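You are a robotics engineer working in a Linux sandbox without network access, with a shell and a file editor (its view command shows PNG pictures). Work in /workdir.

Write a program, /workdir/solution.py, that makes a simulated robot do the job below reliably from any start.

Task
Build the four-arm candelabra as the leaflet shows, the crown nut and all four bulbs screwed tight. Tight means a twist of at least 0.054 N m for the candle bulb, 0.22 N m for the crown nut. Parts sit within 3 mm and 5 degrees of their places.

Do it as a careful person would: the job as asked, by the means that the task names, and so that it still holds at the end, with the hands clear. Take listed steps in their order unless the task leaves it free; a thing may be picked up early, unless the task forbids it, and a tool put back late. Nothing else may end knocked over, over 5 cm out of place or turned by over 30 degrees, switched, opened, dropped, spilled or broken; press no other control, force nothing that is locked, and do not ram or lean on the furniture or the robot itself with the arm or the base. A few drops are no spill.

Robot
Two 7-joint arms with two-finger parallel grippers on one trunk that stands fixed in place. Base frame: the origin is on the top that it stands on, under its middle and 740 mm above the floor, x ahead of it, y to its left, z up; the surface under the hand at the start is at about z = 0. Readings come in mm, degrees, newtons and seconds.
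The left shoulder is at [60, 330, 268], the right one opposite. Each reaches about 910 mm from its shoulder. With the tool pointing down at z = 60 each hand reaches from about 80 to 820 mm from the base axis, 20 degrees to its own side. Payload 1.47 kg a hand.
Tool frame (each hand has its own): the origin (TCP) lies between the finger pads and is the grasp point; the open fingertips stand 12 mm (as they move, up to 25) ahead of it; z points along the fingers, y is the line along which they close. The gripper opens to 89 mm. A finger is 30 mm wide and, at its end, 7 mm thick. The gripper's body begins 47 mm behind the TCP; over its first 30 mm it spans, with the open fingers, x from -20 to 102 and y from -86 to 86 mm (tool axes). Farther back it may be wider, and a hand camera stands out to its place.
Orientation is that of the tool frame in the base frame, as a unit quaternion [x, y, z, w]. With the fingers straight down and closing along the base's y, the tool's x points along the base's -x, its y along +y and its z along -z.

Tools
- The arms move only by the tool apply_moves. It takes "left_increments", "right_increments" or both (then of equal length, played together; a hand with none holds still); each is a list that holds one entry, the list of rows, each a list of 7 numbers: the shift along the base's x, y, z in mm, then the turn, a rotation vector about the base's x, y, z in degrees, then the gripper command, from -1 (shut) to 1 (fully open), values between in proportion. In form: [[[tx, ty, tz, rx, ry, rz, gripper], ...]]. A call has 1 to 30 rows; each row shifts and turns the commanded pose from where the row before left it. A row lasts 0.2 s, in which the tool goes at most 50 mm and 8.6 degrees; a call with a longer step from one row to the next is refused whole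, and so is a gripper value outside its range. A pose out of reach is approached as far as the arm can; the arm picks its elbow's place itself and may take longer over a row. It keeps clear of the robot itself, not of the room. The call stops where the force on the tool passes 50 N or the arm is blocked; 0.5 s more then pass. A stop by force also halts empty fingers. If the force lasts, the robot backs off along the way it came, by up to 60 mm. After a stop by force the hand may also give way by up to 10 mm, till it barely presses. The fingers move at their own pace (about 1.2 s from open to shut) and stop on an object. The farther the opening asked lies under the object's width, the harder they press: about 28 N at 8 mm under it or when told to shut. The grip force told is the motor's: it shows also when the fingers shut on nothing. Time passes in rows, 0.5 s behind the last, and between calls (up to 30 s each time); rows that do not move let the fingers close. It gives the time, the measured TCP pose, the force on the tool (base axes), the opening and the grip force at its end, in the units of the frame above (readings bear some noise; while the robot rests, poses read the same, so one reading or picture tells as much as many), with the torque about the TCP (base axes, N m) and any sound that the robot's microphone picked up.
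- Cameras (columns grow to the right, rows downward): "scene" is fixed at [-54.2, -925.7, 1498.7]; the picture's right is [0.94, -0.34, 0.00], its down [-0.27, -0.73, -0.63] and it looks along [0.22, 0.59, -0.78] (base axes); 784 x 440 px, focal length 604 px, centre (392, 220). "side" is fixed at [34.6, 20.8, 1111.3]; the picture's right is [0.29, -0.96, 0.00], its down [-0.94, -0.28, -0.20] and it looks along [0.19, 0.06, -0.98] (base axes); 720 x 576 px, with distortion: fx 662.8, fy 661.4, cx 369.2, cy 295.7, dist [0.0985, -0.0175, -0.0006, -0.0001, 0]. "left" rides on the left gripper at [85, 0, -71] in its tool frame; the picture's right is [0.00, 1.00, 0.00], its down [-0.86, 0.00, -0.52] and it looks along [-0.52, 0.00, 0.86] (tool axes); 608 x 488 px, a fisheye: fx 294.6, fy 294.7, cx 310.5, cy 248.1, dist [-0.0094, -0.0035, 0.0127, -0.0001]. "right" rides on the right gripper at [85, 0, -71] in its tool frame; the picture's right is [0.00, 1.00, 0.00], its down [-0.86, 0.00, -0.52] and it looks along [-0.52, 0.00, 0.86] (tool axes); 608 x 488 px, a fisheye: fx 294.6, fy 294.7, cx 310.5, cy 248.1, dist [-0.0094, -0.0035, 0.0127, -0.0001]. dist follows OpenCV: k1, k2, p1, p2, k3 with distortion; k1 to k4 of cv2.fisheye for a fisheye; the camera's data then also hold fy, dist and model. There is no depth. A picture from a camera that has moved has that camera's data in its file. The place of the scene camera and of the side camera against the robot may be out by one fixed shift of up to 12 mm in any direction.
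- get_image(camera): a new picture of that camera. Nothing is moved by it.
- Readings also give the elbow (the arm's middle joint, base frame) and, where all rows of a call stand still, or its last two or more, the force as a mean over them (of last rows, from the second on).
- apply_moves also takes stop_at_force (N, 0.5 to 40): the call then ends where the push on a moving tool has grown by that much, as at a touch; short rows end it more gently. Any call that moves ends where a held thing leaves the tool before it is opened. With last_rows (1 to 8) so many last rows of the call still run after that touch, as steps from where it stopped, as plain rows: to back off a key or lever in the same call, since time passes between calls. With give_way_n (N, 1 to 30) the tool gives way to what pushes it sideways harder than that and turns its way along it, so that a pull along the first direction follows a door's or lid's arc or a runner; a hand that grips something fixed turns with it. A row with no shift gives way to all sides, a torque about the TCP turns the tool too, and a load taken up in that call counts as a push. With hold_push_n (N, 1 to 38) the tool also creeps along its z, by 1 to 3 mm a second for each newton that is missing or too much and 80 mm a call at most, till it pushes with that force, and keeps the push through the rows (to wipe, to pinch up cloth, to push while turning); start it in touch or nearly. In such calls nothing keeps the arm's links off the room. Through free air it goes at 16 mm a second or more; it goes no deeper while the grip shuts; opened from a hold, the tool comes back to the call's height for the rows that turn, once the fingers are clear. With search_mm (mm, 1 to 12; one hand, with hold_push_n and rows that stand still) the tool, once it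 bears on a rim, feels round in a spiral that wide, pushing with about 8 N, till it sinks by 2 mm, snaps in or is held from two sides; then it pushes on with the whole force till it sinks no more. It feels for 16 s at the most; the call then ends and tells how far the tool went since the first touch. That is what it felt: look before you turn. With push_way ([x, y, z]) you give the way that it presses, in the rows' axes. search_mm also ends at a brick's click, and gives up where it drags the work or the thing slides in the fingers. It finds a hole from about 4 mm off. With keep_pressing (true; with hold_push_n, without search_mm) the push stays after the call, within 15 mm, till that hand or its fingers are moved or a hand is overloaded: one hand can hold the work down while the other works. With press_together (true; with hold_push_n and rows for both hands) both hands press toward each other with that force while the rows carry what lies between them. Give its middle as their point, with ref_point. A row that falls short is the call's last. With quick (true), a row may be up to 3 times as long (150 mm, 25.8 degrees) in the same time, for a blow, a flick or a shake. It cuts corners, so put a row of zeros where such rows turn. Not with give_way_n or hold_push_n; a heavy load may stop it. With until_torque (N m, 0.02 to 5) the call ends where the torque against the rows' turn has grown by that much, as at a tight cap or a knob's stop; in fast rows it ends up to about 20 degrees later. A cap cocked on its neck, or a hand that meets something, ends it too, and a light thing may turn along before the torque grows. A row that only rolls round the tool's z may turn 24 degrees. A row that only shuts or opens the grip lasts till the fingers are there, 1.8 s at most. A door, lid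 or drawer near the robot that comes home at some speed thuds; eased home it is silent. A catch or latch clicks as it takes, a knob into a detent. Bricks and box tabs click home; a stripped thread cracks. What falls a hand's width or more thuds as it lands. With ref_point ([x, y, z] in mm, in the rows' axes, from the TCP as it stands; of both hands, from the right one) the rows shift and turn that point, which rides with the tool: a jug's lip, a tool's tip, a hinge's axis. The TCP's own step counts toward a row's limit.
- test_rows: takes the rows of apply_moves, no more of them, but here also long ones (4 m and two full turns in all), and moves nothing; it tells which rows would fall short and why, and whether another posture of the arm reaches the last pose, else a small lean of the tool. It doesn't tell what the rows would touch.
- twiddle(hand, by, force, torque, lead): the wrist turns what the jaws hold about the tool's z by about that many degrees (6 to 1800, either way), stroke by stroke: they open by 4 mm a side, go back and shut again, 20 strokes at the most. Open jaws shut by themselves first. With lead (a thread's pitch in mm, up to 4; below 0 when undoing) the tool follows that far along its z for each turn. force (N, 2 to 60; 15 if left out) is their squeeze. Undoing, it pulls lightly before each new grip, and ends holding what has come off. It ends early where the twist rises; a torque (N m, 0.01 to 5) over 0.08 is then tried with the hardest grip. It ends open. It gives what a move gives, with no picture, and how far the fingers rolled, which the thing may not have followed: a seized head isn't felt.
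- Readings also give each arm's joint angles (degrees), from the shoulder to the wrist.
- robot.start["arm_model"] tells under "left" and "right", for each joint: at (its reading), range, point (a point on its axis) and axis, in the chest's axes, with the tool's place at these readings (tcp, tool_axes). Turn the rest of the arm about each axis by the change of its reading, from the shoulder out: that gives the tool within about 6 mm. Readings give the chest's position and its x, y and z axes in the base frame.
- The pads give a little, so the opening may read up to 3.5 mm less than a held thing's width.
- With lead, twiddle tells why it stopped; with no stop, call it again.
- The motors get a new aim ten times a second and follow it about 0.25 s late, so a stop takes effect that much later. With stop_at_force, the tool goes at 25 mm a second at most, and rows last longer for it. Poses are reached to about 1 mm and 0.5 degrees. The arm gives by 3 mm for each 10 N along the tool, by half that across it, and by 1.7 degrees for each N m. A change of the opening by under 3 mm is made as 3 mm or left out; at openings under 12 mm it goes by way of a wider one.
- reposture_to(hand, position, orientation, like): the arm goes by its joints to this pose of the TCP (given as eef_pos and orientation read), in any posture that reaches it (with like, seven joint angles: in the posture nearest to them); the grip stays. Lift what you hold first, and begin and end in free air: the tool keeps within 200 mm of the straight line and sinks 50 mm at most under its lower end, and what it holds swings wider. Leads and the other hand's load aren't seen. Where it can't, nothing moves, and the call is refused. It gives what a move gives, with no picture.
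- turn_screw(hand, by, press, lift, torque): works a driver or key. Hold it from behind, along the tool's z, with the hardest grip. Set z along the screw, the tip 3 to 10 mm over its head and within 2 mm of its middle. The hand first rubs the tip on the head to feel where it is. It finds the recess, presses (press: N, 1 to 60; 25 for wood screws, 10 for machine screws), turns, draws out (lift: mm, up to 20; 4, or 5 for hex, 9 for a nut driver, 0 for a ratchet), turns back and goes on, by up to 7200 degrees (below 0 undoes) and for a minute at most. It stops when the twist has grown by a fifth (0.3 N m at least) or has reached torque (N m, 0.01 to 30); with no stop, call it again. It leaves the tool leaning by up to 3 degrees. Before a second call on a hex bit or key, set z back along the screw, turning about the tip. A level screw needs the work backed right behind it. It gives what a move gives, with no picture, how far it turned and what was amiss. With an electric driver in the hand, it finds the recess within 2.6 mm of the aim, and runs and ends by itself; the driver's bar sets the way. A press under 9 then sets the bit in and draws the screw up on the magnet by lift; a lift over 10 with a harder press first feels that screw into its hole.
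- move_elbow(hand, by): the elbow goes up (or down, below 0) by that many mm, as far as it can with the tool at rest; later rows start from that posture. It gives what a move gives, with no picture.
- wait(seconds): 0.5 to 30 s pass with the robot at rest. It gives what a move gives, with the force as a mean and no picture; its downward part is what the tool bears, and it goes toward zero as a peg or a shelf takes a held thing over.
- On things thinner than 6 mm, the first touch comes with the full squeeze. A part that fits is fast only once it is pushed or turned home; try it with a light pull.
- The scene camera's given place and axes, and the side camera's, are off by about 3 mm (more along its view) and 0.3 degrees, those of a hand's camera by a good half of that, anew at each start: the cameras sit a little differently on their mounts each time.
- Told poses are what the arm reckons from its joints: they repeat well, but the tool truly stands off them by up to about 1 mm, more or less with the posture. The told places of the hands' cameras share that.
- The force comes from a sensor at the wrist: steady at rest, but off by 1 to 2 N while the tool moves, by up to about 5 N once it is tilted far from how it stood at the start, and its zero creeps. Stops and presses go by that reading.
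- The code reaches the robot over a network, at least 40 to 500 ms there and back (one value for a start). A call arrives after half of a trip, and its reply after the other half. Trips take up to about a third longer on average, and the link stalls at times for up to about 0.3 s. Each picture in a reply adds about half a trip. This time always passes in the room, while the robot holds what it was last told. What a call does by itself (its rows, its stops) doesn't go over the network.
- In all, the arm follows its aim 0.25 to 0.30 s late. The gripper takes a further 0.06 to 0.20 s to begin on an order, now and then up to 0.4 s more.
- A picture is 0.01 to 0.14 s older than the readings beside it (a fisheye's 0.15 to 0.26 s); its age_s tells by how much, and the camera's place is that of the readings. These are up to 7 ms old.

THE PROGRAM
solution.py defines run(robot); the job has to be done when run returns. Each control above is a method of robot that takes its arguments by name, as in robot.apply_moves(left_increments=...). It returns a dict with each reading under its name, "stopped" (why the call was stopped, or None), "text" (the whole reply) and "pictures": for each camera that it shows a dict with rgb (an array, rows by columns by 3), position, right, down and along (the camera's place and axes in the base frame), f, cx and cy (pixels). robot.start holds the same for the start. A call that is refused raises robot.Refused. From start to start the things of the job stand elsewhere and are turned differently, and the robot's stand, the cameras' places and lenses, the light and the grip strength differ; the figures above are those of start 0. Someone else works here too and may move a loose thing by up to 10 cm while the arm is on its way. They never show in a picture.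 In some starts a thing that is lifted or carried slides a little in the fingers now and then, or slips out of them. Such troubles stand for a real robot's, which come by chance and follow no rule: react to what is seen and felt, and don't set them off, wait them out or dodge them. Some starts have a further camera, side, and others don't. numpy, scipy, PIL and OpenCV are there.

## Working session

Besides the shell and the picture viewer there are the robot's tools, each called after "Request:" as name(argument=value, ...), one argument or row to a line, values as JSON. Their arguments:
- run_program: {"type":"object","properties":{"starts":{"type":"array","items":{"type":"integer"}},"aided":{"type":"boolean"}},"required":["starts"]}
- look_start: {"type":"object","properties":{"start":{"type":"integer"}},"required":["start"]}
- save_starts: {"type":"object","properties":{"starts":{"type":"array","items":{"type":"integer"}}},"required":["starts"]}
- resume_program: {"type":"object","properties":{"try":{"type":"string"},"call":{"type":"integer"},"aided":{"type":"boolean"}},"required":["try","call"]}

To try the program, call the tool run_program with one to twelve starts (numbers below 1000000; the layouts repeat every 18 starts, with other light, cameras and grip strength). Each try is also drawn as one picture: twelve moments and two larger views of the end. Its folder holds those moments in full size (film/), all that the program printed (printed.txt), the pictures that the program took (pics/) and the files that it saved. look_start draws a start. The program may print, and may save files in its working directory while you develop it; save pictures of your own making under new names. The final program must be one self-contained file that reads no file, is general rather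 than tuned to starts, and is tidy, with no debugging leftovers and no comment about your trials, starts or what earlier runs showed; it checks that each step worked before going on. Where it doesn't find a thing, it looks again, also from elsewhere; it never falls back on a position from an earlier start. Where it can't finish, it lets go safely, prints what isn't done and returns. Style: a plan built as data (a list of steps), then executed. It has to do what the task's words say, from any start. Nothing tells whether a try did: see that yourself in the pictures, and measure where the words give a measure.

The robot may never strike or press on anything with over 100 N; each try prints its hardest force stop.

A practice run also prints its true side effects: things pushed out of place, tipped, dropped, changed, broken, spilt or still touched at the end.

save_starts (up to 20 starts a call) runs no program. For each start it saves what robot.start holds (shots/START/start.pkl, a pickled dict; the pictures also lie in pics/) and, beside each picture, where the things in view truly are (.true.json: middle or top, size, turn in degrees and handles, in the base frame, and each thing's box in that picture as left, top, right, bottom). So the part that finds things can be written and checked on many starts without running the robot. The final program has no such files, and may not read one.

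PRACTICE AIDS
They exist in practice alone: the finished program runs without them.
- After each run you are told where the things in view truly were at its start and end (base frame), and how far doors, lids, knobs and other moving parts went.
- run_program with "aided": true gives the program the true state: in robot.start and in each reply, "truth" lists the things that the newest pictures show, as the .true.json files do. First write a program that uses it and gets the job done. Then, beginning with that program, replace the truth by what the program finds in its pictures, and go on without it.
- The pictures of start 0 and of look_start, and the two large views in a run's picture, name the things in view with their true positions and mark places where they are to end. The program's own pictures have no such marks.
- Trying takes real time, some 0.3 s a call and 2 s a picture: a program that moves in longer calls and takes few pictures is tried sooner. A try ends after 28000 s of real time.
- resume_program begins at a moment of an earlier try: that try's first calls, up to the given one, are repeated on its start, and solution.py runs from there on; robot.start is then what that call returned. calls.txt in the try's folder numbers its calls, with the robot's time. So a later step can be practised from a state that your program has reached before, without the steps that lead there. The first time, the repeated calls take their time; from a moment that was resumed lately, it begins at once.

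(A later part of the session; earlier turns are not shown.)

```bash
cd /workdir; cat src/h_*; cat src/dev_hooks.py
```

```text
# ---------------------------------------------------------------- moving about and looking

LOOKOUTS = [(300, 60), (330, 15), (500, 5), (470, -30), (290, -20), (290, -55)]
CLOSE_UPS = [(40, 80, 150), (130, 20, 170), (220, 80, 190), (310, 50, 150), (175, 60, 230)]


class Crew:
    """The two hands at the table. One of them moves at a time, while the other is parked."""

    def __init__(self, robot):
        self.cell = Cell(robot.start)
        self.planner = Planner(self.cell)
        self.hands = Hand(robot, "left"), Hand(robot, "right")
        self.winds = itertools.cycle((90, 200, 35, 290))

    def other(self, hand):
        return self.hands[hand is self.hands[0]]

    def travel(self, hand, goal, *then):
        """Goes to the goal if the arm can get there and on through the other poses, and tells whether it did."""
        route = self.planner.route(hand, self.other(hand), goal)
        trouble = hand.shortfall([*route, goal, *then]) if route else "no way"
        if trouble and "another posture" not in trouble:
            return False
        if length(route[0] - hand.aim) > 5 and not hand.move(route[0]):
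            return False
        if not all(map(hand.hop, route[int(abs(hand.read("joint angles")[2]) < 15):])):
            return False
        return not hand.shortfall([goal, *then]) and hand.move(goal, rest=2)

    def reach(self, hand, *poses):
        self.park(self.other(hand))
        return self.travel(hand, *poses)

    def park(self, hand):
        if hand.parked:
            return
        wind, obstacles = np.clip(hand.wind(hand.aim), 45, 315), self.cell.obstacles()
        poses = [hand.posed(hand.around(280, heading, HIGH), wind) for heading in range(40, -50, -15)]
        poses.sort(key=lambda pose: self.planner.risk(obstacles, hand.body, [pose], 30))
        if not any(self.travel(hand, pose) for pose in poses):
            raise Failed(f"the {hand.side} hand could not get out of the way")
        hand.parked = True

    def withdraw(self, hand):
        """Leaves the things by the way that the hand came in; what has stuck fast is left where it is."""
        if hand.refuge is not None:
            if hand.held and not hand.move(shifted(hand.aim, 25 * UP), step=3, stop_at_force=15):
                hand.held = None
            if not hand.held:
                hand.grip(max(hand.opening, hand.width + SPARE))
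            refuge, hand.refuge = hand.refuge, None
            hand.go(np.r_[refuge, hand.aim[3:]], step=15)

    def looks(self, hand, poses):
        views, obstacles = [], self.cell.obstacles()
        hand.grip(OPEN)
        for pose in poses:
            if hand.strain(pose) < np.inf and self.cell.clearance(obstacles, hand.body, risen(pose)) > 15:
                if self.reach(hand, pose):
                    views.append(hand.look())
        return views

    def look_round(self, hands):
        wind = next(self.winds)
        return [view for hand in sorted(hands, key=lambda hand: hand.parked)
                for view in self.looks(hand, [hand.posed(hand.around(*spot, HIGH), wind, 20) for spot in LOOKOUTS])]

    def look_at(self, hand, point):
        poses = [(hand.posed(point + z * UP, wind), aside) for wind, aside, z in CLOSE_UPS]
        return self.looks(hand, [shifted(pose, aside * way(pose[3])) for pose, aside in poses])

    def calibrate(self, hand, views):
        """Corrects the hand's camera and measures the bare stand with it; far views fill in for close ones."""
        close, before = self.look_at(hand, self.cell.stand.p), hand.mount.copy()
        close += [view for view in views if view.mount is hand.mount and len(close) < 3]
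        stand = standing(self.cell.stand.p * [1, 1, 0], socket_yaw(close, self.cell.stand))
        stand, found = calibrate(close, hand.mount, stand) if close else (None, 0)
        say("CALIBRATED", hand.side, len(close), found, hand.mount, stand.p, stand.yaw)  #DEV
        if found < 0.55:
            hand.mount[:] = before
            return False
        self.cell.stand = stand
        return True

    def find_parts(self, views):
        cell = self.cell
        cell.loose = [thing for thing in cell.loose if cell.measure(views, thing) > SURE]
        for shape in filter(cell.missing, HANDLING):
            cell.search(views, shape)
        for shape in filter(cell.missing, HANDLING):
            for point in cell.find_strays(views, shape)[:2]:
                close = []
                for hand in sorted(self.hands, key=lambda hand: length(hand.shoulder - point)):
                    close += self.look_at(hand, point) if len(close) < 4 and cell.missing(shape) else []
                if len(close) > 1:
                    cell.locate(close, shape, attitudes([v.without(cell.things()) for v in close], shape, point, 8))

    def survey(self):
        """Finds the stand and, with empty hands, all else; it looks from further places while anything is missing."""
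        cell, free = self.cell, [hand for hand in self.hands if not hand.held]
        unsure = [] if cell.fitted else free
        for _ in range(3):
            views = self.look_round(free)
            if not views or not cell.find_stand(views):
                continue
            if len(free) == 2:
                cell.find_furniture(views)
            unsure = [hand for hand in sorted(unsure, key=lambda hand: hand.parked) if not self.calibrate(hand, views)]
            if len(free) == 2:
                self.find_parts(views)
            say("SURVEY", [(t.shape.name, t.middle, round(t.frame.yaw)) for t in cell.things()])  #DEV
            if not unsure and (len(free) < 2 or not any(map(cell.missing, HANDLING))):
                return
        if cell.stand is None:
            raise Failed("the stand was not found")

    def show(self, hand):
        """Holds the part out to the other hand's camera, which sees from the side how it lies between the fingers."""
        other = self.other(hand)
        other.grip(0)
        for x, z in itertools.product((300, 240, 360), (270, 300)):
            shown = hand.pose_for(frame_of(pose_of([x, 30 * hand.sign, z], 0, (-45 * hand.sign, 0))))
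            eyes = [other.pose_for(frame_of(pose_of(shown[:3] + [0, -gap * hand.sign, 60], 0, (15 * hand.sign, 0))))
                    for gap in (140, 175, 210)]
            if self.reach(hand, shown) and any(self.travel(other, eye) for eye in eyes):
                return hand.remeasure(other.look())
        raise Failed(f"the {hand.held.shape.name} could not be shown to the other hand")


# ---------------------------------------------------------------- the job

POKES = [np.zeros(3), *(1.2 * way(np.arange(0, 360, 90))), *(2.2 * way(np.arange(45, 405, 60)))]


class Job(Crew):
    """screwing is the hand that is still on a part which it has started on its thread, with the part's place."""

    def __init__(self, robot):
        super().__init__(robot)
        self.tight, self.screwing = set(), None

    # taking

    def close_on(self, hand, pose, width):
        """Goes in along the tool to the pose and grips what is there."""
        hand.refuge = hand.aim[:3]
        hand.move(pose, step=5, rest=2, stop_at_force=6)
        if length(hand.measured()[:3] - pose[:3]) > 3.5:
            raise Failed("the fingers met something on their way in")
        hand.grip(0)
        if abs(hand.width + 0.5 - width) > 3.5:
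            raise Failed("the fingers did not close on the part")

    def go_for(self, shape):
        """Brings a hand to above a loose part that it can take."""
        things = [thing for thing in self.cell.loose if thing.shape is shape]
        grasps = (varied(self.planner.grasps(self.hands, things, ways)) for ways in (holds, pinches))
        for hand, thing, held, pose in itertools.chain.from_iterable(grasps):
            say("TAKE", shape.name, hand.side, thing.middle, pose, "" if held.grip.push else held.grip)  #DEV
            self.park(self.other(hand))
            seats = [seat for *_, seat in varied(self.planner.placements(hand, held), 5)]
            troubles = (hand.shortfall([*hand.way_over(hand.aim, seat, 280), seat]) for seat in seats)
            if seats and all(trouble and "another posture" not in trouble for trouble in troubles):
                continue
            hand.grip(held.grip.width + held.grip.spare)
            if self.reach(hand, backed(pose, HOVER), pose):
                return hand, thing, held, pose, bool(seats)
        raise Failed(f"no {shape.name} is in reach" if things else f"no {shape.name} was found")

    def take(self, shape):
        hand, thing, held, pose, direct = self.go_for(shape)
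        hold = thing.frame.inverse() @ frame_of(pose)
        self.planner.misses.append((hand, pose))
        for distance, enough in ((HOVER, SURE), (NEAR, LIKELY)):
            if distance != HOVER:
                hand.go(backed(pose, distance), step=20, rest=2)
            found = self.cell.measure([hand.look()], thing, enough)
            say("   MEASURE", found, thing.frame.p, turn_of(thing.frame.R))  #DEV
            if found <= enough:
                self.cell.doubt(thing)
                raise Failed(f"the {shape.name} is not where it was")
            pose = hand.pose_for(thing.frame @ hold, hand.wind(pose))
        self.close_on(hand, pose, held.grip.width)
        self.cell.loose.remove(thing)
        frame = frame_of(pose) @ held.frame
        held.frame, held.width = frame_of(hand.measured()).inverse() @ frame, hand.width
        held.frame.p[1] -= held.frame(np.array(held.grip.point))[1]
        held.home = frame if direct and tilt(frame.axis) < 5 else None
        hand.held = held
        lifted = shifted(hand.aim, lift_for(frame) * UP)
        hand.go(lifted, backed(lifted, HOVER), step=5, rest=2, stop_at_force=12)
        hand.refuge = None
        hand.look()
        self.planner.misses.pop()
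        return hand

    # setting in and down

    def lower(self, hand, seat, pose_at, entry, bottom, enough):
        """Feels the held part past a rim at the entry height down to the bottom, or far enough toward it."""
        shape = hand.held.shape
        pressing = dict(hold_push_n=hand.held.grip.push, push_way=[0, 0, -1])

        def height():
            return (hand.carries().p - seat.p)[2]

        def press():
            before = np.inf
            while bottom + 1.5 < height() < before - 2:
                before = height()
                hand.move(hand.aim, rest=6, give_way_n=1.5, **pressing)
                say("   PRESSED", hand.carries().p - seat.p)  #DEV

        for poke in POKES[:None if shape is NUT else 3]:
            clear = shifted(hand.aim, max(0, entry + 4 - height()) * UP)
            hand.go(clear, shifted(pose_at(entry + 4), poke), step=5, rest=1)
            hand.move(shifted(pose_at(bottom - 4), poke), step=1.2, stop_at_force=2.5)
            say("   TOUCH", hand.carries().p - seat.p)  #DEV
            press()
            if height() > enough and shape is not NUT:
                hand.move(hand.aim, rest=2, search_mm=2.5, **pressing)
                say("   SEARCHED", hand.carries().p - seat.p)  #DEV
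            if height() < enough:
                return
        hand.held.doubted = shape is ARM
        raise Failed(f"the {shape.name} did not go in")

    def sight(self, hand, views, shape, place):
        """Adds a view of the seat and gives the seat's frame, unless the candelabra or the held part has moved far."""
        before = hand.held and hand.held.frame.axis
        views.append(hand.look())
        if hand.held and (hand.held.doubted or length(hand.held.frame.axis - before) > 0.15):
            raise Failed(f"the {shape.name} has moved between the fingers")
        if len(views) == 1 and not self.cell.track(views):
            raise Failed("the candelabra is not where it was")
        return self.cell.sight(views, shape, place)

    def set_in(self, hand):
        shape, handling, views = hand.held.shape, HANDLING[hand.held.shape], []
        if hand.held.doubted and hand.held.grip.push:
            self.show(hand)
        for place, yaw, pose in varied(self.planner.placements(hand, hand.held)):
            say("SET", shape.name, place, pose)  #DEV
            if self.reach(hand, outlook(pose, handling.entry), shifted(pose, (handling.entry + 22) * UP), pose):
                break
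        else:
            self.put_down(hand)
            raise Failed(f"the {shape.name} had to be laid down for a better hold")

        def pose_at(height):
            return hand.pose_for(seat @ standing(height * UP, yaw) @ hand.held.frame.inverse(), hand.wind(pose))

        self.planner.misses.append((hand, pose))
        seat = self.sight(hand, views, shape, place)
        hand.go(pose_at(handling.entry + 22), step=20, rest=2)
        hand.refuge = hand.aim[:3]
        seat = self.sight(hand, views, shape, place)
        self.lower(hand, seat, pose_at, handling.entry, handling.thread, handling.enough)
        self.planner.misses.pop()
        if handling.pitch and length(hand.aim[4:]) < 3:
            self.start_thread(hand, seat)
            self.screwing = hand, place
        self.cell.fitted[shape, place] = (hand.carries().p - seat.p)[2] if handling.pitch else 0
        opening, hand.held = hand.width + SPARE, None
        if not self.screwing:
            self.let_go(hand, opening, shape, place)

    def let_go(self, hand, opening, shape, place):
        """Opens, draws back and makes sure that the part has stayed on its seat."""
        hand.grip(opening)
        hand.go(backed(hand.aim, 20), step=7)
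        hand.go(backed(hand.aim, NEAR - 20), step=20, rest=2)
        hand.refuge = self.screwing = None
        if not self.cell.confirm([hand.look()], shape, place, self.cell.fitted[shape, place]):
            raise Failed(f"the {shape.name} did not stay on its seat")

    def put_back(self, hand):
        """Returns the held part to where it was taken from."""
        home, lift = hand.held.home, lift_for(hand.held.home)

        def pose_at(height):
            return hand.pose_for(standing(height * UP) @ home @ hand.held.frame.inverse())

        if hand.held.doubted:
            self.show(hand)
        if self.reach(hand, backed(pose_at(lift), HOVER), pose_at(0)):
            hand.refuge = hand.aim[:3]
            hand.go(pose_at(lift), step=5, stop_at_force=6)
            self.lower(hand, home, pose_at, lift - 6, 0, 5)
            hand.held = None

    def put_down(self, hand):
        """Returns the held part to its place if it can, or else sets it down on free ground."""
        if hand.held.home:
            with contextlib.suppress(Failed):
                self.put_back(hand)
            self.withdraw(hand)
        if hand.held:
            for *_, pose in varied(self.planner.asides(hand, self.other(hand))):
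                if self.reach(hand, backed(pose, HOVER), pose):
                    hand.refuge = hand.aim[:3]
                    hand.move(shifted(pose, -20 * UP), step=4, stop_at_force=3)
                    hand.held = None
                    return self.withdraw(hand)
            raise Failed(f"there is no free ground for the {hand.held.shape.name}")

    # screwing

    def stroke(self, hand):
        """Turns clockwise as far as the last joint goes, pressing lightly."""
        stroke = hand.sign * (hand.wind(hand.aim) - MID_WIND) + 150
        hand.move(hand.aim - [0, 0, 0, stroke, 0, 0], degrees=15, hold_push_n=3.5, give_way_n=1.5, until_torque=0.12)

    def start_thread(self, hand, seat):
        self.stroke(hand)
        say("   STROKE", hand.carries().p - seat.p)  #DEV
        if (hand.carries().p - seat.p)[2] > HANDLING[hand.held.shape].thread + 1.3:
            raise Failed(f"the {hand.held.shape.name} did not take its thread")

    def regrasp(self, shape, place):
        width = HANDLING[shape].grips[0].width
        for _, (hand, pose) in self.planner.regrasps(self.hands, self.cell.part(shape, place)):
            hand.grip(width + SPARE)
            if self.reach(hand, backed(pose, NEAR), pose):
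                break
        else:
            raise Failed(f"the {shape.name} is out of reach for screwing")
        pose[:2] = self.sight(hand, [], shape, place).p[:2]
        hand.go(backed(pose, NEAR))
        self.close_on(hand, pose, width)
        self.stroke(hand)
        return hand

    def screw(self, hand, shape, place):
        """Turns stroke by stroke till a fresh grip meets the full twist at once, or three grips running meet it."""
        handling, bottom, met = HANDLING[shape], hand.aim[2] - self.cell.fitted[shape, place], 0
        for effort in [1] * 6 + [0.85] * 3:
            hand.work("twiddle", by=1080, lead=handling.pitch, torque=effort * handling.twist)
            self.cell.fitted[shape, place] = hand.aim[2] - bottom
            say("   TWIDDLED", hand.aim[2] - bottom, hand.reply["stopped"], hand.reply.get("fingers rolled"))  #DEV
            met = met + 1 if "torque asked for" in str(hand.reply["stopped"]) else 0
            if met == 3 or met and abs(hand.reply["fingers rolled"]) < 30:
                break
            if hand.aim[2] < bottom:
                hand.go(shifted(hand.aim, (bottom + 1.5 - hand.aim[2]) * UP))
        else:
            raise Failed(f"the {shape.name} did not get tight")
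        self.cell.fitted[shape, place] = 0
        opening = handling.grips[0].width + SPARE
        if shape is BULB:
            self.firm_up(hand, opening)
        self.let_go(hand, opening, shape, place)
        if self.cell.fitted[shape, place] > 4:
            raise Failed(f"the {shape.name} has stopped high on its thread")
        self.tight.add((shape, place))

    def firm_up(self, hand, opening):
        """Turns a bulb slowly onto its stop; a hard stroke against that would turn its arm in the socket."""
        hand.grip(opening)
        hand.go(np.r_[hand.posed(hand.aim[:3], MID_WIND)[:4], hand.aim[4:]], degrees=15, rest=1)
        hand.grip(0)
        hand.move(hand.aim - [0, 0, 0, 60, 0, 0], degrees=0.5, until_torque=0.12)
        say("   FIRMED", hand.wind(hand.aim) - MID_WIND, hand.read("moment")[2], hand.reply["stopped"])  #DEV
        if "torque" not in str(hand.reply["stopped"]):
            raise Failed("the bulb did not get tight")

    # steps

    def make_room(self):
        """Slides the stand by its hub if it stands too close to the parts or to the robot for the building."""
        for hand, start, end in varied(self.planner.slides(self.hands)):
            say("SLIDE", hand.side, start, end)  #DEV
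            hand.grip(OPEN)
            if self.reach(hand, backed(start, NEAR), start, end):
                if not self.cell.track([hand.look()]) or length((self.cell.stand.p - start[:3])[:2]) > 5:
                    raise Failed("the stand is not where it was")
                self.close_on(hand, start, 68)
                hand.move(backed(start, 1.5), backed(end, 1.5), end, step=4)
                hand.refuge = backed(hand.aim, NEAR)[:3]
                self.withdraw(hand)
                return self.survey()

    def insert(self, shape, count):
        """Sets parts of a kind in till that many are on the candelabra."""
        while HANDLING[shape].count - len(self.cell.free_places(shape)) < count:
            self.set_in(next((hand for hand in self.hands if hand.held), None) or self.take(shape))

    def tighten(self, shape, count):
        """Screws down that many parts of a kind; one that has come off again is first set in anew."""
        self.insert(shape, count)
        if self.screwing:
            self.screw(self.screwing[0], shape, self.screwing[1])
        for key in [key for key in self.cell.fitted if key[0] is shape and key not in self.tight]:
            self.screw(self.regrasp(*key), *key)

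    def recover(self, give_up_part):
        """Frees the hands, and forgets threaded parts that are not yet tight so that they are sought afresh."""
        self.screwing = None
        self.cell.fitted = {key: height for key, height in self.cell.fitted.items()
                            if key in self.tight or not HANDLING[key[0]].pitch}
        for hand in self.hands:
            self.withdraw(hand)
            if hand.held and give_up_part:
                self.put_down(hand)

    def stand_clear(self):
        for hand in self.hands:
            self.park(hand)


Step = namedtuple("Step", "title action arguments")
PLAN = [
    Step("find the stand and the parts", Job.survey, ()),
    Step("see that the stand has room", Job.make_room, ()),
    *[Step(f"set in arm {n}", Job.insert, (ARM, n)) for n in range(1, 5)],
    Step("set on the crown nut", Job.insert, (NUT, 1)),
    Step("screw the crown nut tight", Job.tighten, (NUT, 1)),
    *[Step(f"set on drip cup {n}", Job.insert, (CUP, n)) for n in range(1, 5)],
    *[Step(f"set on sleeve {n}", Job.insert, (SLEEVE, n)) for n in range(1, 5)],
    *[step for n in range(1, 5) for step in (Step(f"set in bulb {n}", Job.insert, (BULB, n)),
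                                             Step(f"screw bulb {n} tight", Job.tighten, (BULB, n)))],
    Step("take the hands clear", Job.stand_clear, ()),
]
TRIES = 12


def carry_out(job, step):
    """Tries a step several times, looking the table over again after each failure."""
    for attempt in range(TRIES):
        try:
            if attempt:
                job.recover(give_up_part=attempt % 3 == 0)
                job.survey()
            say("STEP", step.title, attempt)  #DEV
            step.action(job, *step.arguments)
            job.cell.doubts.clear()
            return True
        except (Failed, ValueError, ArithmeticError, LookupError) as trouble:
            isinstance(trouble, Failed) or say("CRASH", __import__("traceback").format_exc())  #DEV
            print(f"{step.title}: {trouble}")
            say("FAILED", step.title, trouble)  #DEV
    return False


def run(robot):
    job = Job(robot)
    for number, step in enumerate(PLAN):
        if not carry_out(job, step):
            with contextlib.suppress(Failed):
                job.recover(give_up_part=True)
                job.stand_clear()
            print("Not done:", "; ".join(step.title for step in PLAN[number:-1]))
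            return
    print("The candelabra is built.")
import pickle, time
LOG = open('log.txt', 'w')
np.set_printoptions(suppress=True, precision=1, linewidth=200)
CALLS = [0]; SHOTS = []
def say(*a):
    print(*[round(float(x), 2) if isinstance(x, (float, np.floating)) else x for x in a], file=LOG, flush=True)
def trace(hand, control, arguments):
    r = hand.reply
    extra = {k: v for k, v in r.items() if not k.startswith(('left_', 'right_', 'chest', 'stops so')) and k not in ('text', 'time', 'pictures', 'truth') and v is not None and 'joints allow' not in k and not k.startswith('stopped in')}
    opts = {k: v for k, v in arguments.items() if 'increments' not in k and k != 'hand'}
    say('   .', r['time'], hand.side[0], control[:5], hand.measured(), 'F', hand.read('wrist_force'), 'Mz', float(hand.read('moment')[2]), 'w', float(hand.read('width')), 'j', hand.read('joint angles').round().astype(int), opts or '', str(extra)[:170] if extra else '')
def keep(hand, view, picture):
    view.tag = len(SHOTS)
    SHOTS.append(dict(side=hand.side, picture={k: v for k, v in picture.items() if k != 'rgb'}, R=view.tool.R, p=view.tool.p.copy(), opening=hand.width, held=hand.held and (hand.held.shape.name, hand.held.frame.R.copy(), hand.held.frame.p.copy()), mount=hand.mount.copy(), time=hand.reply['time']))
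    pickle.dump(SHOTS, open('shots.pkl', 'wb'))
    say('   # pic', view.tag)
```

```bash
cd /workdir; ls runs | tail -60 | tr '\n' ' '; echo; ls runs/037_start9000 | head -20; cat dev/lg.sh; cat dev/ed.py; cat dev/exp17.py; cat dev/w3.py | head -40; cat dev/st.py | head -40
```

```text
027_start5 028_start0 028_start11 028_start12 028_start13 028_start14 028_start15 028_start16 028_start17 029_start1 030_start0 030_start1 030_start11 030_start14 030_start17 030_start2 030_start3 030_start4 030_start5 030_start6 031_start1 031_start14 031_start2 031_start3 031_start4 031_start5 031_start7 031_start8 032_start3600 032_start3601 032_start3602 032_start3603 032_start3604 032_start3605 032_start3606 032_start3607 032_start3608 032_start3609 033_start3610 033_start3611 033_start3612 033_start3613 033_start3614 033_start3615 033_start3616 033_start3617 033_start7200 033_start7205 033_start7207 034_start3615 035_start3615 036_start3615 037_start9000 037_start9006 037_start9009 037_start9010 037_start9011 037_start9012 037_start9014 037_start9016 
calls.txt
cell_101.pkl
cell_107.pkl
cell_113.pkl
cell_128.pkl
cell_134.pkl
cell_140.pkl
cell_150.pkl
cell_162.pkl
cell_174.pkl
cell_186.pkl
cell_192.pkl
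cell_198.pkl
cell_211.pkl
cell_217.pkl
cell_22.pkl
cell_223.pkl
cell_238.pkl
cell_252.pkl
cell_267.pkl
#!/bin/bash
# lg.sh run from to
grep -v "^   \. \|# pic\|GAUGE\|SIGHT\|TRACK\|PRESSED\|TWIDDLED\|STROKE" /workdir/runs/$1/log.txt | awk -v a="$2" -v b="$3" 'index($0,a){f=1} f&&b!=""&&index($0,b){exit} f{print}' | sed -e 's/^SURVEY.*/SURVEY/' -e 's/ hand would fall short://' -e 's/Grip(point=array//' -e 's/width=np.float64//' | cut -c1-${4:-150} | uniq -c | sed 's/^ *1 //'
def sub(f,a,b):
    f='/workdir/src/'+[x for x in __import__('os').listdir('/workdir/src') if x.startswith(f+'_')][0]
    s=open(f).read(); assert s.count(a)==1,(f,a,s.count(a)); open(f,'w').write(s.replace(a,b))
def span(f,a,b,new):
    f='/workdir/src/'+[x for x in __import__('os').listdir('/workdir/src') if x.startswith(f+'_')][0]
    s=open(f).read(); assert s.count(a)==1,(f,a,s.count(a)); i=s.index(a); j=s.index(b,i+1) if b else len(s); open(f,'w').write(s[:i]+new+s[j:])
def world(stand):
    c = Cell.__new__(Cell); c.furniture, c.loose, c.stand, c.doubts = {}, [], stand, []
    c.fitted = {(s, k): 0 for s in (ARM, CUP, SLEEVE) for k in range(4)}; c.fitted[NUT, 0] = 0; c.fitted[BULB, 3] = 0
    return c
def where(R, c, tag):
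    at = R.aim.copy(); R.grip(55); R.go(shifted(at, 60 * UP), rest=2)
    v = R.look(); out = []
    for k in range(4):
        things = [c.part(s, k) for s in (ARM, CUP, SLEEVE, BULB) if (s, k) in c.fitted]
        m, f = fit([v], things, c.seat(CUP, k), [3, 3, 0, 0, 0, 0])
        out.append((c.seat(CUP, k).inverse()(m(c.seat(CUP, k).p))[:2], round(float(f), 2)))
    print(tag, out[3])
    t = R.robot.get_image(camera='right').get('truth')
    t and print('   truth', [(x['name'][-5:], *x['centre'][:2], x['yaw']) for x in t if x['centre'][2] > 100 and x['centre'][1] < 55 and x['centre'][0] > 380 and ('bulb' in x['name'] or 'arm' in x['name'])])
    R.go(at, step=15, rest=1)
def state(R, c, tag):
    s = c.seat(BULB, 3)
    print(tag, s.inverse()(R.measured()[:3]), 'F', R.read('wrist_force') @ s.R, 'Mz', R.read('moment')[2], 'yaw', round(R.measured()[3], 1), 'w', R.width, R.reply['stopped'], R.reply.get('fingers rolled'), R.reply.get('strokes'))
def run(robot):
    R = Hand(robot, 'right'); R.mount[:] = [-1.3, -0.1, 1.7, 0.1, -0.1, 0.1]
    c = world(standing([363.2, 102.6, -0.7], 29.93)); seat = c.seat(BULB, 3)
    body(R, c, seat)
from st import *
def at(run,n):
    fs=sorted(glob.glob(f'/workdir/runs/{run}/cell_*.pkl'),key=lambda f:int(f.split('_')[-1][:-4]))
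    return load(run,[int(f.split('_')[-1][:-4]) for f in fs].index(n))
if __name__=='__main__':
  ims=[]
  for run,n in (('037_start9010',126),('037_start9011',161),('037_start9000',150)):
    c,hands=at(run,n); rack=c.furniture[ARM_RACK].frame
    for t in c.loose:
        if t.shape is CUP: print(run,t.middle,t.frame.axis,'in rack',rack.inverse()(t.middle),'rack',rack.p,round(rack.yaw))
    get,_=shots(run)
    V=sorted([get(k) for k in range(n-12,n)],key=lambda v:length((v.camera.p-rack.p)[:2]))
    im=rect(V[0],rack.p+15*UP,rack.R[:,0],rack.R[:,1],(-110,110),(-140,140),s=1.8,grid=0); ims.append(im)
  show(ims,3)
from p2 import *
ALL={s.name:s for s in (ARM,NUT,CUP,SLEEVE,BULB,ARM_RACK,BULB_RACK,LEAFLET)}
def load(run,which=-1):
    s=int(run.split('start')[1])
    try: st=pickle.load(open(f'/workdir/shots/{s}/start.pkl','rb'))
    except FileNotFoundError: st=pickle.load(open(f'/workdir/shots/{s%18}/start.pkl','rb'))
    c=Cell(st); hands=[Hand(FakeRobot(st),x) for x in('left','right')]
    f=sorted(glob.glob(f'/workdir/runs/{run}/cell_*.pkl'),key=lambda f:int(f.split('_')[-1][:-4]))[which]
    d=pickle.load(open(f,'rb'))
    for n,R,p in d['things']:
        t=Thing(ALL[n],Frame(R,p))
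        if t.shape in HANDLING: c.loose.append(t)
        else: c.furniture[t.shape]=t
    c.stand=Frame(*d['stand']); c.fitted={(ALL[n],p):v for (n,p),v in d['fitted'].items()}
    for h in hands: h.parked=True
    return c,hands
def topmap(c,size=520,box_=(-50,850,-500,600)):
    s=size/(box_[3]-box_[2]); im=np.full((int((box_[1]-box_[0])*s),size,3),255,np.uint8)
    def px(P): return np.c_[(box_[3]-P[:,1])*s,(box_[1]-P[:,0])*s].astype(int)
    cols={GOLD:(0,170,220),WOOD:(120,160,200),TEAL:(160,160,0),CREAM:(0,180,0),WHITE:(200,120,120),DARK:(0,0,0)}
    for q in px(ROBOT): cv2.circle(im,tuple(q.tolist()),0,(120,120,120))
    T=c.table(np.array([[c.near,c.ends[0],0],[c.far,c.ends[0],0],[c.far,c.ends[1],0],[c.near,c.ends[1],0]]))
    cv2.polylines(im,[px(T).astype(np.int32)],True,(0,0,200),1)
    for t in c.things():
        for q,k in zip(px(t.skin),t.shape.colours): cv2.circle(im,tuple(q.tolist()),0,cols[k])
    return im
CASES=[('030_start14',ARM),('030_start1',BULB),('030_start2',SLEEVE),('030_start3',ARM),('030_start4',ARM),('030_start5',NUT)]
if __name__=='__main__':
  ims=[]
  for run,shape in CASES:
    c,hands=load(run); P=Planner(c); ims.append(topmap(c))
    for t in c.loose:
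        if t.shape is shape:
            print(run,t.shape.name,t.middle,'axis',t.frame.axis,'x',t.frame.R[:,0],'low',t.skin[:,2].min().round(1),'stand',c.stand.p)
            ob=c.obstacles(t); n=0
            for held,tool in holds(t):
                for h in hands:
                    pose=h.pose_for(tool); e=P.effort(h,pose,backed(pose,HOVER))
                    f=gripper_skin(held.grip.width+SPARE); low=shifted(pose,7*UP)
                    r=c.clearance(ob,f,[low,*between([low,backed(low,HOVER)],18,12)],18)
```

```bash
cd /workdir; diff dev/src_bak_032/h_job.py src/h_job.py; cat dev/hook_drop2.py; for r in runs/037*; do echo $r; grep -E "STAYED bulb|FIRMED" $r/log.txt | tr '\n' ';' | cut -c1-900; echo; done
```

```text
161,162c161,162
<         for cost, (hand, thing, held, pose) in itertools.chain.from_iterable(grasps):
<             say("TAKE", shape.name, hand.side, thing.middle, pose, cost, "" if held.grip.push else held.grip)  #DEV
---
>         for hand, thing, held, pose in itertools.chain.from_iterable(grasps):
>             say("TAKE", shape.name, hand.side, thing.middle, pose, "" if held.grip.push else held.grip)  #DEV
164c164
<             seats = [option[-1] for _, option in varied(self.planner.placements(hand, held), 5)]
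---
>             seats = [seat for *_, seat in varied(self.planner.placements(hand, held), 5)]
218c218,219
<             hand.go(shifted(hand.aim, max(0, entry + 4 - height()) * UP), shifted(pose_at(entry + 4), poke), step=5, rest=1)
---
>             clear = shifted(hand.aim, max(0, entry + 4 - height()) * UP)
>             hand.go(clear, shifted(pose_at(entry + 4), poke), step=5, rest=1)
244,245c245,246
<         for cost, (place, yaw, pose) in varied(self.planner.placements(hand, hand.held)):
<             say("SET", shape.name, place, pose, cost)  #DEV
---
>         for place, yaw, pose in varied(self.planner.placements(hand, hand.held)):
>             say("SET", shape.name, place, pose)  #DEV
301c302
<             for _, (*_, pose) in varied(self.planner.asides(hand, self.other(hand))):
---
>             for *_, pose in varied(self.planner.asides(hand, self.other(hand))):
353c354
<             self.straighten(hand, opening, self.cell.seat(shape, place))
---
>             self.firm_up(hand, opening)
359,362c360,361
<     def straighten(self, hand, opening, seat):
<         """Screwing a bulb turns its arm in the socket; shutting the fingers across the bulb's place turns it back."""
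<         middle = hand.posed(seat.p, MID_WIND)[3]
<         yaw = middle + wrap(seat.yaw - middle, 180)
---
>     def firm_up(self, hand, opening):
>         """Turns a bulb slowly onto its stop; a hard stroke against that would turn its arm in the socket."""
364,365c363
<         hand.go(np.r_[hand.aim[:3], yaw, hand.aim[4:]], degrees=15)
<         hand.go(pose_of([*seat.p[:2], hand.aim[2]], yaw), rest=1)
---
>         hand.go(np.r_[hand.posed(hand.aim[:3], MID_WIND)[:4], hand.aim[4:]], degrees=15, rest=1)
366a365,368
>         hand.move(hand.aim - [0, 0, 0, 60, 0, 0], degrees=0.5, until_torque=0.12)
>         say("   FIRMED", hand.wind(hand.aim) - MID_WIND, hand.read("moment")[2], hand.reply["stopped"])  #DEV
>         if "torque" not in str(hand.reply["stopped"]):
>             raise Failed("the bulb did not get tight")
372c374
<         for _, (hand, start, end) in varied(self.planner.slides(self.hands)):
---
>         for hand, start, end in varied(self.planner.slides(self.hands)):
_run=run; _take=Job.take; _arrived=Hand.arrived; _carry=carry_out; RG=np.random.default_rng(1); FUSE=[None]; DROPS={}; NOW=[None]
def dump(job,name):
    c=job.cell
    pickle.dump(dict(things=[(t.shape.name,t.frame.R,t.frame.p) for t in [*c.furniture.values(),*c.loose]],stand=(c.stand.R,c.stand.p),fitted={(s.name,p):v for (s,p),v in c.fitted.items()},shots=len(SHOTS)),open(name,'wb'))
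def take(job,shape):
    dump(job,'cell_%d.pkl'%len(SHOTS))
    FUSE[0]=DROPS.pop(NOW[0],None)
    return _take(job,shape)
def arrived(hand,goal,pressed=False):
    if hand.held and FUSE[0] is not None:
        FUSE[0]-=1
        if FUSE[0]<=0 or hand.refuge is not None and hand.aim[2]>120:
            FUSE[0]=None; say('DROPPED',hand.held.shape.name,hand.carries().p); hand.grip(hand.width+10); hand.grip(0)
    return _arrived(hand,goal,pressed)
def carry_out(job,step):
    NOW[0]=step.title; FUSE[0]=None
    if _carry(job,step): return True
    say('GAVE UP',step.title)
    if step.action is not Job.insert or step.arguments[0] is ARM: return False
    shape=step.arguments[0]; c=job.cell
    with contextlib.suppress(Failed): job.recover(True)
    for t in [t for t in c.loose if t.shape is shape][-1:]: c.loose.remove(t); c.furniture[step.title]=t
    key=shape,c.free_places(shape)[0]; c.fitted[key]=0; job.tight.add(key); return True
Job.take=take; Hand.arrived=arrived; TRIES=6
def run(robot):
    global RG
    e=np.array(robot.start['right_eef_pos']); RG=np.random.default_rng(int(abs(e[0])*10)+SEED)
    for name,n in WANT.items():
        titles=[s.title for s in PLAN if s.action is Job.insert and name in s.title]
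        for k in RG.permutation(len(titles))[:int(n+RG.uniform())]: DROPS[titles[k]]=int(RG.integers(1,8))
    print(DROPS); _run(robot)
runs/037_start9000
   STAYED bulb 0.3 0.23 [-0.2 -1.  -2. ];   STAYED bulb 0.28 0.13 [ 0.2 -0.5  2.3];   STAYED bulb 0.19 0.26 [-0.9  0.  -1. ];   STAYED bulb 0.25 0.15 [ 0.9  0.6 -0.5];   STAYED bulb 0.6 0.95 [ 0.2 -1.6 -0.6];   FIRMED -7.94 0.03 stopped in row 19 (left hand): the torque grew by the amount asked; the commanded pose is now the measured one;   STAYED bulb 0.9 0.62 [0.1 0.  0.5];   FIRMED -3.46 0.0 stopped in row 9 (left hand): the torque grew by the amount asked; the commanded pose is now the measured one;   STAYED bulb 0.87 0.84 [ 0.3 -0.3  0.1];   STAYED bulb 0.32 0.31 [ 0.7  0.4 -1.6];   STAYED bulb 0.36 0.19 [-1.  -1.1 -2.4];   FIRMED 5.5 0.03 stopped in row 13 (right hand): the torque grew by the amount asked; the commanded pose is now the measured one;   STAYED bulb 0.91 0.74 [ 0.8 -1.5  0.3];   STAYED bulb 0.26 0.16 [-0.7  0.5 -2.8];   STAYED bulb 0.89 0.9 [ 0.6 -2.2  0.6];   FIRMED 

runs/037_start9006
   STAYED bulb 0.35 0.55 [-0.1  0.2  1.1];   STAYED bulb 0.27 0.16 [1.  0.5 0.2];   STAYED bulb 0.26 0.15 [-0.7  0.7 -1.6];   STAYED bulb 0.29 0.33 [ 0.2 -0.3  1.1];   FIRMED 7.2 0.09 stopped in row 17 (right hand): the torque grew by the amount asked; the commanded pose is now the measured one;   STAYED bulb 0.82 0.76 [ 0.1 -2.8  0.4];   STAYED bulb 0.32 0.52 [-0.   0.4  0.5];   STAYED bulb 0.18 0.15 [-0.6 -0.9 -1.7];   STAYED bulb 0.28 0.18 [ 0.9  1.4 -3.1];   FIRMED 1.86 0.1 stopped in row 7 (right hand): the torque grew by the amount asked; the commanded pose is now the measured one;   STAYED bulb 0.26 0.76 [ 1.6 -0.7  0.2];   STAYED bulb 0.34 0.42 [ 0.2  1.  -3.1];   STAYED bulb 0.21 0.12 [-0.  -0.8 -0.1];   STAYED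 bulb 0.88 0.81 [-0.5 -1.9 -3. ];   FIRMED 4.89 0.1 stopped in row 12 (right hand): the torque grew by the amount asked; the commanded pose is now the measured one;   STAY

runs/037_start9009
   STAYED bulb 0.33 0.25 [-0.  -0.8  2.4];   STAYED bulb 0.27 0.2 [-1.6  0.4 -2.6];   STAYED bulb 0.25 0.25 [-0.6  0.5 -2.1];   STAYED bulb 0.28 0.23 [ 0.2  0.5 -1. ];   FIRMED -7.54 0.03 stopped in row 18 (left hand): the torque grew by the amount asked; the commanded pose is now the measured one;   STAYED bulb 0.85 0.6 [ 0.3 -0.1  0.4];   FIRMED 5.44 0.04 stopped in row 13 (right hand): the torque grew by the amount asked; the commanded pose is now the measured one;   STAYED bulb 0.87 0.77 [ 0.3 -1.3  0.1];   FIRMED 1.79 0.03 stopped in row 6 (right hand): the torque grew by the amount asked; the commanded pose is now the measured one;   STAYED bulb 0.82 0.75 [ 0.3 -2.7 -0. ];   STAYED bulb 0.34 0.42 [ 0.6  0.7 -3.1];   STAYED bulb 0.33 0.42 [-0.8  2.  -1.2];   STAYED bulb 0.33 0.47 [ 0.7 -0.6 -3.1];   STAYED bulb 0.57 0.81 [0.7 0.7 0.1];   FIRMED 3.72 0.04 stopped in row 10 (right han

runs/037_start9010
   FIRMED 4.98 -0.01 stopped in row 13 (right hand): the torque grew by the amount asked; the commanded pose is now the measured one;   STAYED bulb 0.86 0.74 [ 0.2 -0.5 -0.4];   FIRMED 6.61 -0.05 stopped in row 15 (right hand): the torque grew by the amount asked; the commanded pose is now the measured one;   STAYED bulb 0.86 0.66 [ 0.5 -0.1 -0.3];   FIRMED 4.18 -0.04 stopped in row 10 (right hand): the torque grew by the amount asked; the commanded pose is now the measured one;   STAYED bulb 0.85 0.61 [ 0.6 -0.8 -0.7];   STAYED bulb 0.13 0.0 [-0.2  1.1  1. ];   STAYED bulb 0.17 0.04 [-0.2  1.  -1.2];

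runs/037_start9011
   FIRMED 5.22 0.01 stopped in row 12 (right hand): the torque grew by the amount asked; the commanded pose is now the measured one;   STAYED bulb 0.87 0.7 [ 0.3 -1.1 -0.5];   FIRMED -6.27 0.02 stopped in row 16 (left hand): the torque grew by the amount asked; the commanded pose is now the measured one;   STAYED bulb 0.9 0.57 [ 0.9 -2.   0.2];   FIRMED -1.04 0.05 stopped in row 4 (left hand): the torque grew by the amount asked; the commanded pose is now the measured one;   STAYED bulb 0.86 0.74 [-0.1 -2.7  0.8];

runs/037_start9012
   FIRMED 7.45 -0.04 stopped in row 17 (right hand): the torque grew by the amount asked; the commanded pose is now the measured one;   STAYED bulb 0.85 0.74 [ 0.5 -1.   0.1];   FIRMED 1.53 0.02 stopped in row 4 (right hand): the torque grew by the amount asked; the commanded pose is now the measured one;   STAYED bulb 0.88 0.62 [ 0.6 -0.2  0.5];   FIRMED 5.02 0.05 stopped in row 12 (right hand): the torque grew by the amount asked; the commanded pose is now the measured one;   STAYED bulb 0.87 0.75 [ 0.6 -0.6  0.6];   STAYED bulb 0.21 0.16 [-1.  -0.8  0.6];   STAYED bulb 0.71 0.65 [ 0.3  0.1 -0.1];   FIRMED -4.74 0.04 stopped in row 11 (left hand): the torque grew by the amount asked; the commanded pose is now the measured one;   STAYED bulb 0.88 0.85 [ 0.2 -1.7  0.5];

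runs/037_start9014
   FIRMED 4.06 0.03 stopped in row 10 (right hand): the torque grew by the amount asked; the commanded pose is now the measured one;   STAYED bulb 0.86 0.91 [ 0.5 -1.1  0.6];   STAYED bulb 0.35 0.31 [ 0.2  0.4 -2.8];   STAYED bulb 0.26 0.19 [-0.8  0.5 -1.5];   STAYED bulb 0.28 0.16 [-0.1  0.1 -4.7];   FIRMED 3.98 0.03 stopped in row 10 (right hand): the torque grew by the amount asked; the commanded pose is now the measured one;   STAYED bulb 0.84 0.95 [ 0.4 -2.1  0.7];   FIRMED 7.01 0.04 stopped in row 17 (right hand): the torque grew by the amount asked; the commanded pose is now the measured one;   STAYED bulb 0.87 0.95 [0.4 1.  1.1];   STAYED bulb 0.21 0.15 [-1.8 -0.7 -2.1];   STAYED bulb 0.25 0.14 [-0.4  0.8 -0.7];   STAYED bulb 0.25 0.15 [ 0.6 -1.2 -0.4];   STAYED bulb 0.22 0.19 [-1.  -0.3 -1.5];   STAYED bulb 0.67 0.94 [ 0.1  0.4 -0.3];   FIRMED -5.54 0.03 stopped in row 14 (left 

runs/037_start9016
   STAYED bulb 0.31 0.38 [-0.3  0.2  1.1];   STAYED bulb 0.23 0.16 [ 0.2 -0.5  1.2];   STAYED bulb 0.23 0.26 [-0.6  0.5 -0.2];   STAYED bulb 0.21 0.2 [ 0.6  0.7 -1.3];   FIRMED 7.32 0.01 stopped in row 17 (right hand): the torque grew by the amount asked; the commanded pose is now the measured one;   STAYED bulb 0.82 0.76 [ 1.  -0.5  0.8];   FIRMED 1.63 0.01 stopped in row 5 (right hand): the torque grew by the amount asked; the commanded pose is now the measured one;   STAYED bulb 0.9 0.8 [-0.1 -3.9 -0.1];   FIRMED 4.39 0.0 stopped in row 11 (right hand): the torque grew by the amount asked; the commanded pose is now the measured one;   STAYED bulb 0.87 0.8 [ 0.6 -1.1  0.7];
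```

```bash
cd /workdir/dev; cp -r ../src src_bak_037; cat dv2.py; cat p2.py | head -40; python3 w3.py && echo OK
```

```text
import sys,glob,json,pickle,time
sys.path.insert(0,'/workdir/dev')
def load_src(upto='z'):
    return '\n'.join(open(f).read() for f in sorted(glob.glob('/workdir/src/?_*.py')) if f.split('/')[-1][0]<=upto)
def say(*a): print(*[round(float(x),2) if isinstance(x,float) else x for x in a])
def trace(*a): pass
def keep(*a): pass
import linecache
_s=load_src(); linecache.cache['SRC']=(len(_s),None,_s.splitlines(True),'SRC')
exec(compile(_s,'SRC','exec'))
np.set_printoptions(suppress=True,precision=2,linewidth=170)
from dv import loadpic,tile
MOUNT0={'right':np.array([-2.2,2.3,3.05,.2,-.24,.03]),'left':np.array([.15,.52,1.15,-.13,-.05,0])}
def pic0(run,n,opening=89.):
    f=glob.glob(f'/workdir/runs/{run:03d}_start0/pics/{n:03d}_[lr]*.png')[0]
    return View(loadpic(f),MOUNT0['left' if 'left' in f else 'right'],opening)
def shots(run):
    d=glob.glob(f'/workdir/runs/{run}')[0]
    S=pickle.load(open(d+'/shots.pkl','rb')); F=sorted([f for f in glob.glob(d+'/pics/*.png') if not f.split('/')[-1].startswith('000_')],key=lambda f:int(f.split('/')[-1].split('_')[0]))
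    def get(k):
        s=S[k]; p=dict(s['picture']); p['rgb']=cv2.imread(F[k])[:,:,::-1].copy()
        v=View(p,s['mount'],s['opening']); v.tool=Frame(s['R'],s['p']); v.side=s['side']; v.tag=k; v.file=F[k]; return v
    return get,len(S)
def rect(v,o,ex,ey,xr,yr,s=8,grid=10,gamma=1):
    X,Y=np.meshgrid(np.arange(xr[0],xr[1],1/s),np.arange(yr[1],yr[0],-1/s))
    uv=v.pixels(np.array(o,float)+X[...,None]*np.array(ex)+Y[...,None]*np.array(ey)).astype(np.float32)
    im=cv2.remap((255*(v.rgb[:,:,::-1]/255.)**gamma).astype(np.uint8),uv[...,0],uv[...,1],cv2.INTER_CUBIC)
    if grid:
        o2=im.copy()
        for x in range(int(np.ceil(xr[0]/grid))*grid,int(xr[1]),grid):
            px=int(round((x-xr[0])*s));cv2.line(o2,(px,0),(px,im.shape[0]),(0,255,0),1);cv2.putText(im,str(x),(px+2,12),0,.4,(255,255,255),1)
        for y in range(int(np.ceil(yr[0]/grid))*grid,int(yr[1]),grid):
            py=int(round((yr[1]-y)*s));cv2.line(o2,(0,py),(im.shape[1],py),(0,255,0),1);cv2.putText(im,str(y),(2,py-2),0,.4,(255,255,255),1)
        im=cv2.addWeighted(im,.75,o2,.25,0)
    return im
def side(v,o,xr,yr,s=8,grid=10,gamma=1):
    d=np.array([o[0],o[1],0.])-v.camera.p;d[2]=0;d/=np.linalg.norm(d)
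    return rect(v,[o[0],o[1],0],[d[1],-d[0],0],[0,0,1],xr,yr,s,grid,gamma)
def show(ims,cols): cv2.imwrite('/workdir/v/m.png',tile(ims,cols)); print('written')
PAL=np.array([[60,60,160],[0,200,255],[60,120,170],[200,200,0],[255,255,255],[30,30,30],[150,255,150],[90,90,90]],np.uint8)
def labelled(v):
    o=np.zeros(v.labels.shape+(3,),np.uint8)+np.uint8([200,0,200])
    for k,c in ((0,0),(2,2),(4,6),(6,4),(5,5),(3,3),(1,1),(7,7)): o[v.labels&(1<<k)>0]=PAL[c]
    return o
def bgr(v): return v.rgb[:,:,::-1].copy()

def draw(v,things,size=420,pad=25,gamma=.8,reach=2,full=False):
    E,C,S=outline(v,things); at,n,st,ok=None,None,None,None
    allp=v.pixels(np.vstack([t.skin for t in things])); lo,hi=allp.min(0)-pad,allp.max(0)+pad
    if full: lo,hi=np.array([0,0]),np.array([608,488])
    c=(lo+hi)/2; s=size/max(hi-lo); M=np.array([[s,0,size/2-s*c[0]],[0,s,size/2-s*c[1]]])
    im=cv2.warpAffine((255*(v.rgb[:,:,::-1]/255.)**gamma).astype(np.uint8),M,(size,size),flags=cv2.INTER_CUBIC)
    if len(E):
        at,n,w=sightings(v,E,C,S,reach); p=v.pixels(E[:,0]); good=(w>0)&(length(at-p)<1.2)
        for q,g,sil in zip(p@M[:,:2].T+M[:,2],good,S): cv2.circle(im,tuple((q*8).round().astype(int).tolist()),10,((0,255,0) if sil else (255,255,0)) if g else (0,0,255) if sil else (255,0,255),-1,cv2.LINE_AA,3)
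    return im
SH={s.name:s for s in (ARM,NUT,CUP,SLEEVE,BULB)}
def held_of(run,k):
    s=pickle.load(open(glob.glob(f'/workdir/runs/{run}')[0]+'/shots.pkl','rb'))[k]
    return s['held'] and Thing(SH[s['held'][0]],Frame(s['R'],s['p'])@Frame(*s['held'][1:]))
from dv2 import *
import sys
class FakeRobot:
    class Refused(Exception): pass
    def __init__(s,start): s.start=start
    def wait(s,seconds): return s.start
NAMES={'arm':ARM,'cup':CUP,'sleeve':SLEEVE,'bulb':BULB,'nut':NUT}
def setup(s):
    st=pickle.load(open(f'/workdir/shots/{s}/start.pkl','rb')); c=Cell(st); hands=[Hand(FakeRobot(st),x) for x in('left','right')]
    T={}
    for f in glob.glob(f'/workdir/shots/{s}/pics/*.true.json'):
        for t in json.load(open(f))['things']: T[tuple(t['centre'])]=t
    for t in T.values():
        C=np.array(t['centre'])*[1,1,0]; n=t['name'].split()[-1]
        if n=='stand': c.stand=standing(C,t['yaw'])
        elif n=='arm':
            y=t['yaw']; c.loose.append(Thing(ARM,standing(C-47.5*way(y),y)@RESTS[ARM]))
        elif n in NAMES: c.loose.append(Thing(NAMES[n],standing(C)@RESTS[NAMES[n]]))
    views=[View(st['pictures'][k]) for k in st['pictures'] if k!='side']
    c.find_furniture(views)
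    A=[t for t in c.loose if t.shape is ARM]; B=[t for t in c.loose if t.shape is BULB]
    c.furniture[ARM_RACK]=Thing(ARM_RACK,standing(np.mean([t.frame([45,0,0]*np.ones(3)) for t in A],0)*[1,1,0],A[0].frame.yaw))
    if len(B)==3: B.append(Thing(BULB,standing(2*B[2].frame.p-B[1].frame.p))); c.loose.append(B[-1])
    d=B[1].frame.p-B[0].frame.p
    c.furniture[BULB_RACK]=Thing(BULB_RACK,standing(np.mean([t.frame.p for t in B],0)*[1,1,0],bearing(d)+90))
    return c,hands
def play(c,hands):
    P=Planner(c); out=[]; ok=True
    for h in hands: h.parked=True
    for shape in (ARM,NUT,CUP,SLEEVE,BULB):
        if shape is NUT: c.loose=[t for t in c.loose if t.shape is not NUT]; c.fitted[NUT,0]=0; out.append('N%.1f'%next(P.regrasps(hands,Thing(NUT,c.seat(NUT,0))),[np.inf])[0]); continue
        for k in range(4):
            things=[t for t in c.loose if t.shape is shape]
            if not things: out.append('?'); c.fitted[shape,c.free_places(shape)[0]]=0; continue
            g=next(P.grasps(hands,things,holds),None)
            if g is None: out.append(shape.name.upper()+'_NOGRASP'); ok=False; c.loose.remove(things[0]); c.fitted[shape,c.free_places(shape)[0]]=0; continue
            cost,(h,th,held,pose)=g; c.loose.remove(th)
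            pl=next(P.placements(h,held),None)
            if pl is None: out.append(shape.name.upper()+'_DETOUR'); ok=False; c.fitted[shape,c.free_places(shape)[0]]=0; continue
            c2,(place,tn,p2)=pl
037_start9010 [339.72 472.37   7.  ] [0. 0. 1.] in rack [-34.28  35.37   7.  ] rack [374. 437.   0.] 0
037_start9011 [391.86 500.51   7.  ] [0. 0. 1.] in rack [ 19.95 -61.15   7.  ] rack [402. 437.   0.] 171
037_start9000 [306.39 386.18   7.  ] [0. 0. 1.] in rack [83.39 33.9   7.  ] rack [395. 402.   0.] 168
written
OK
```

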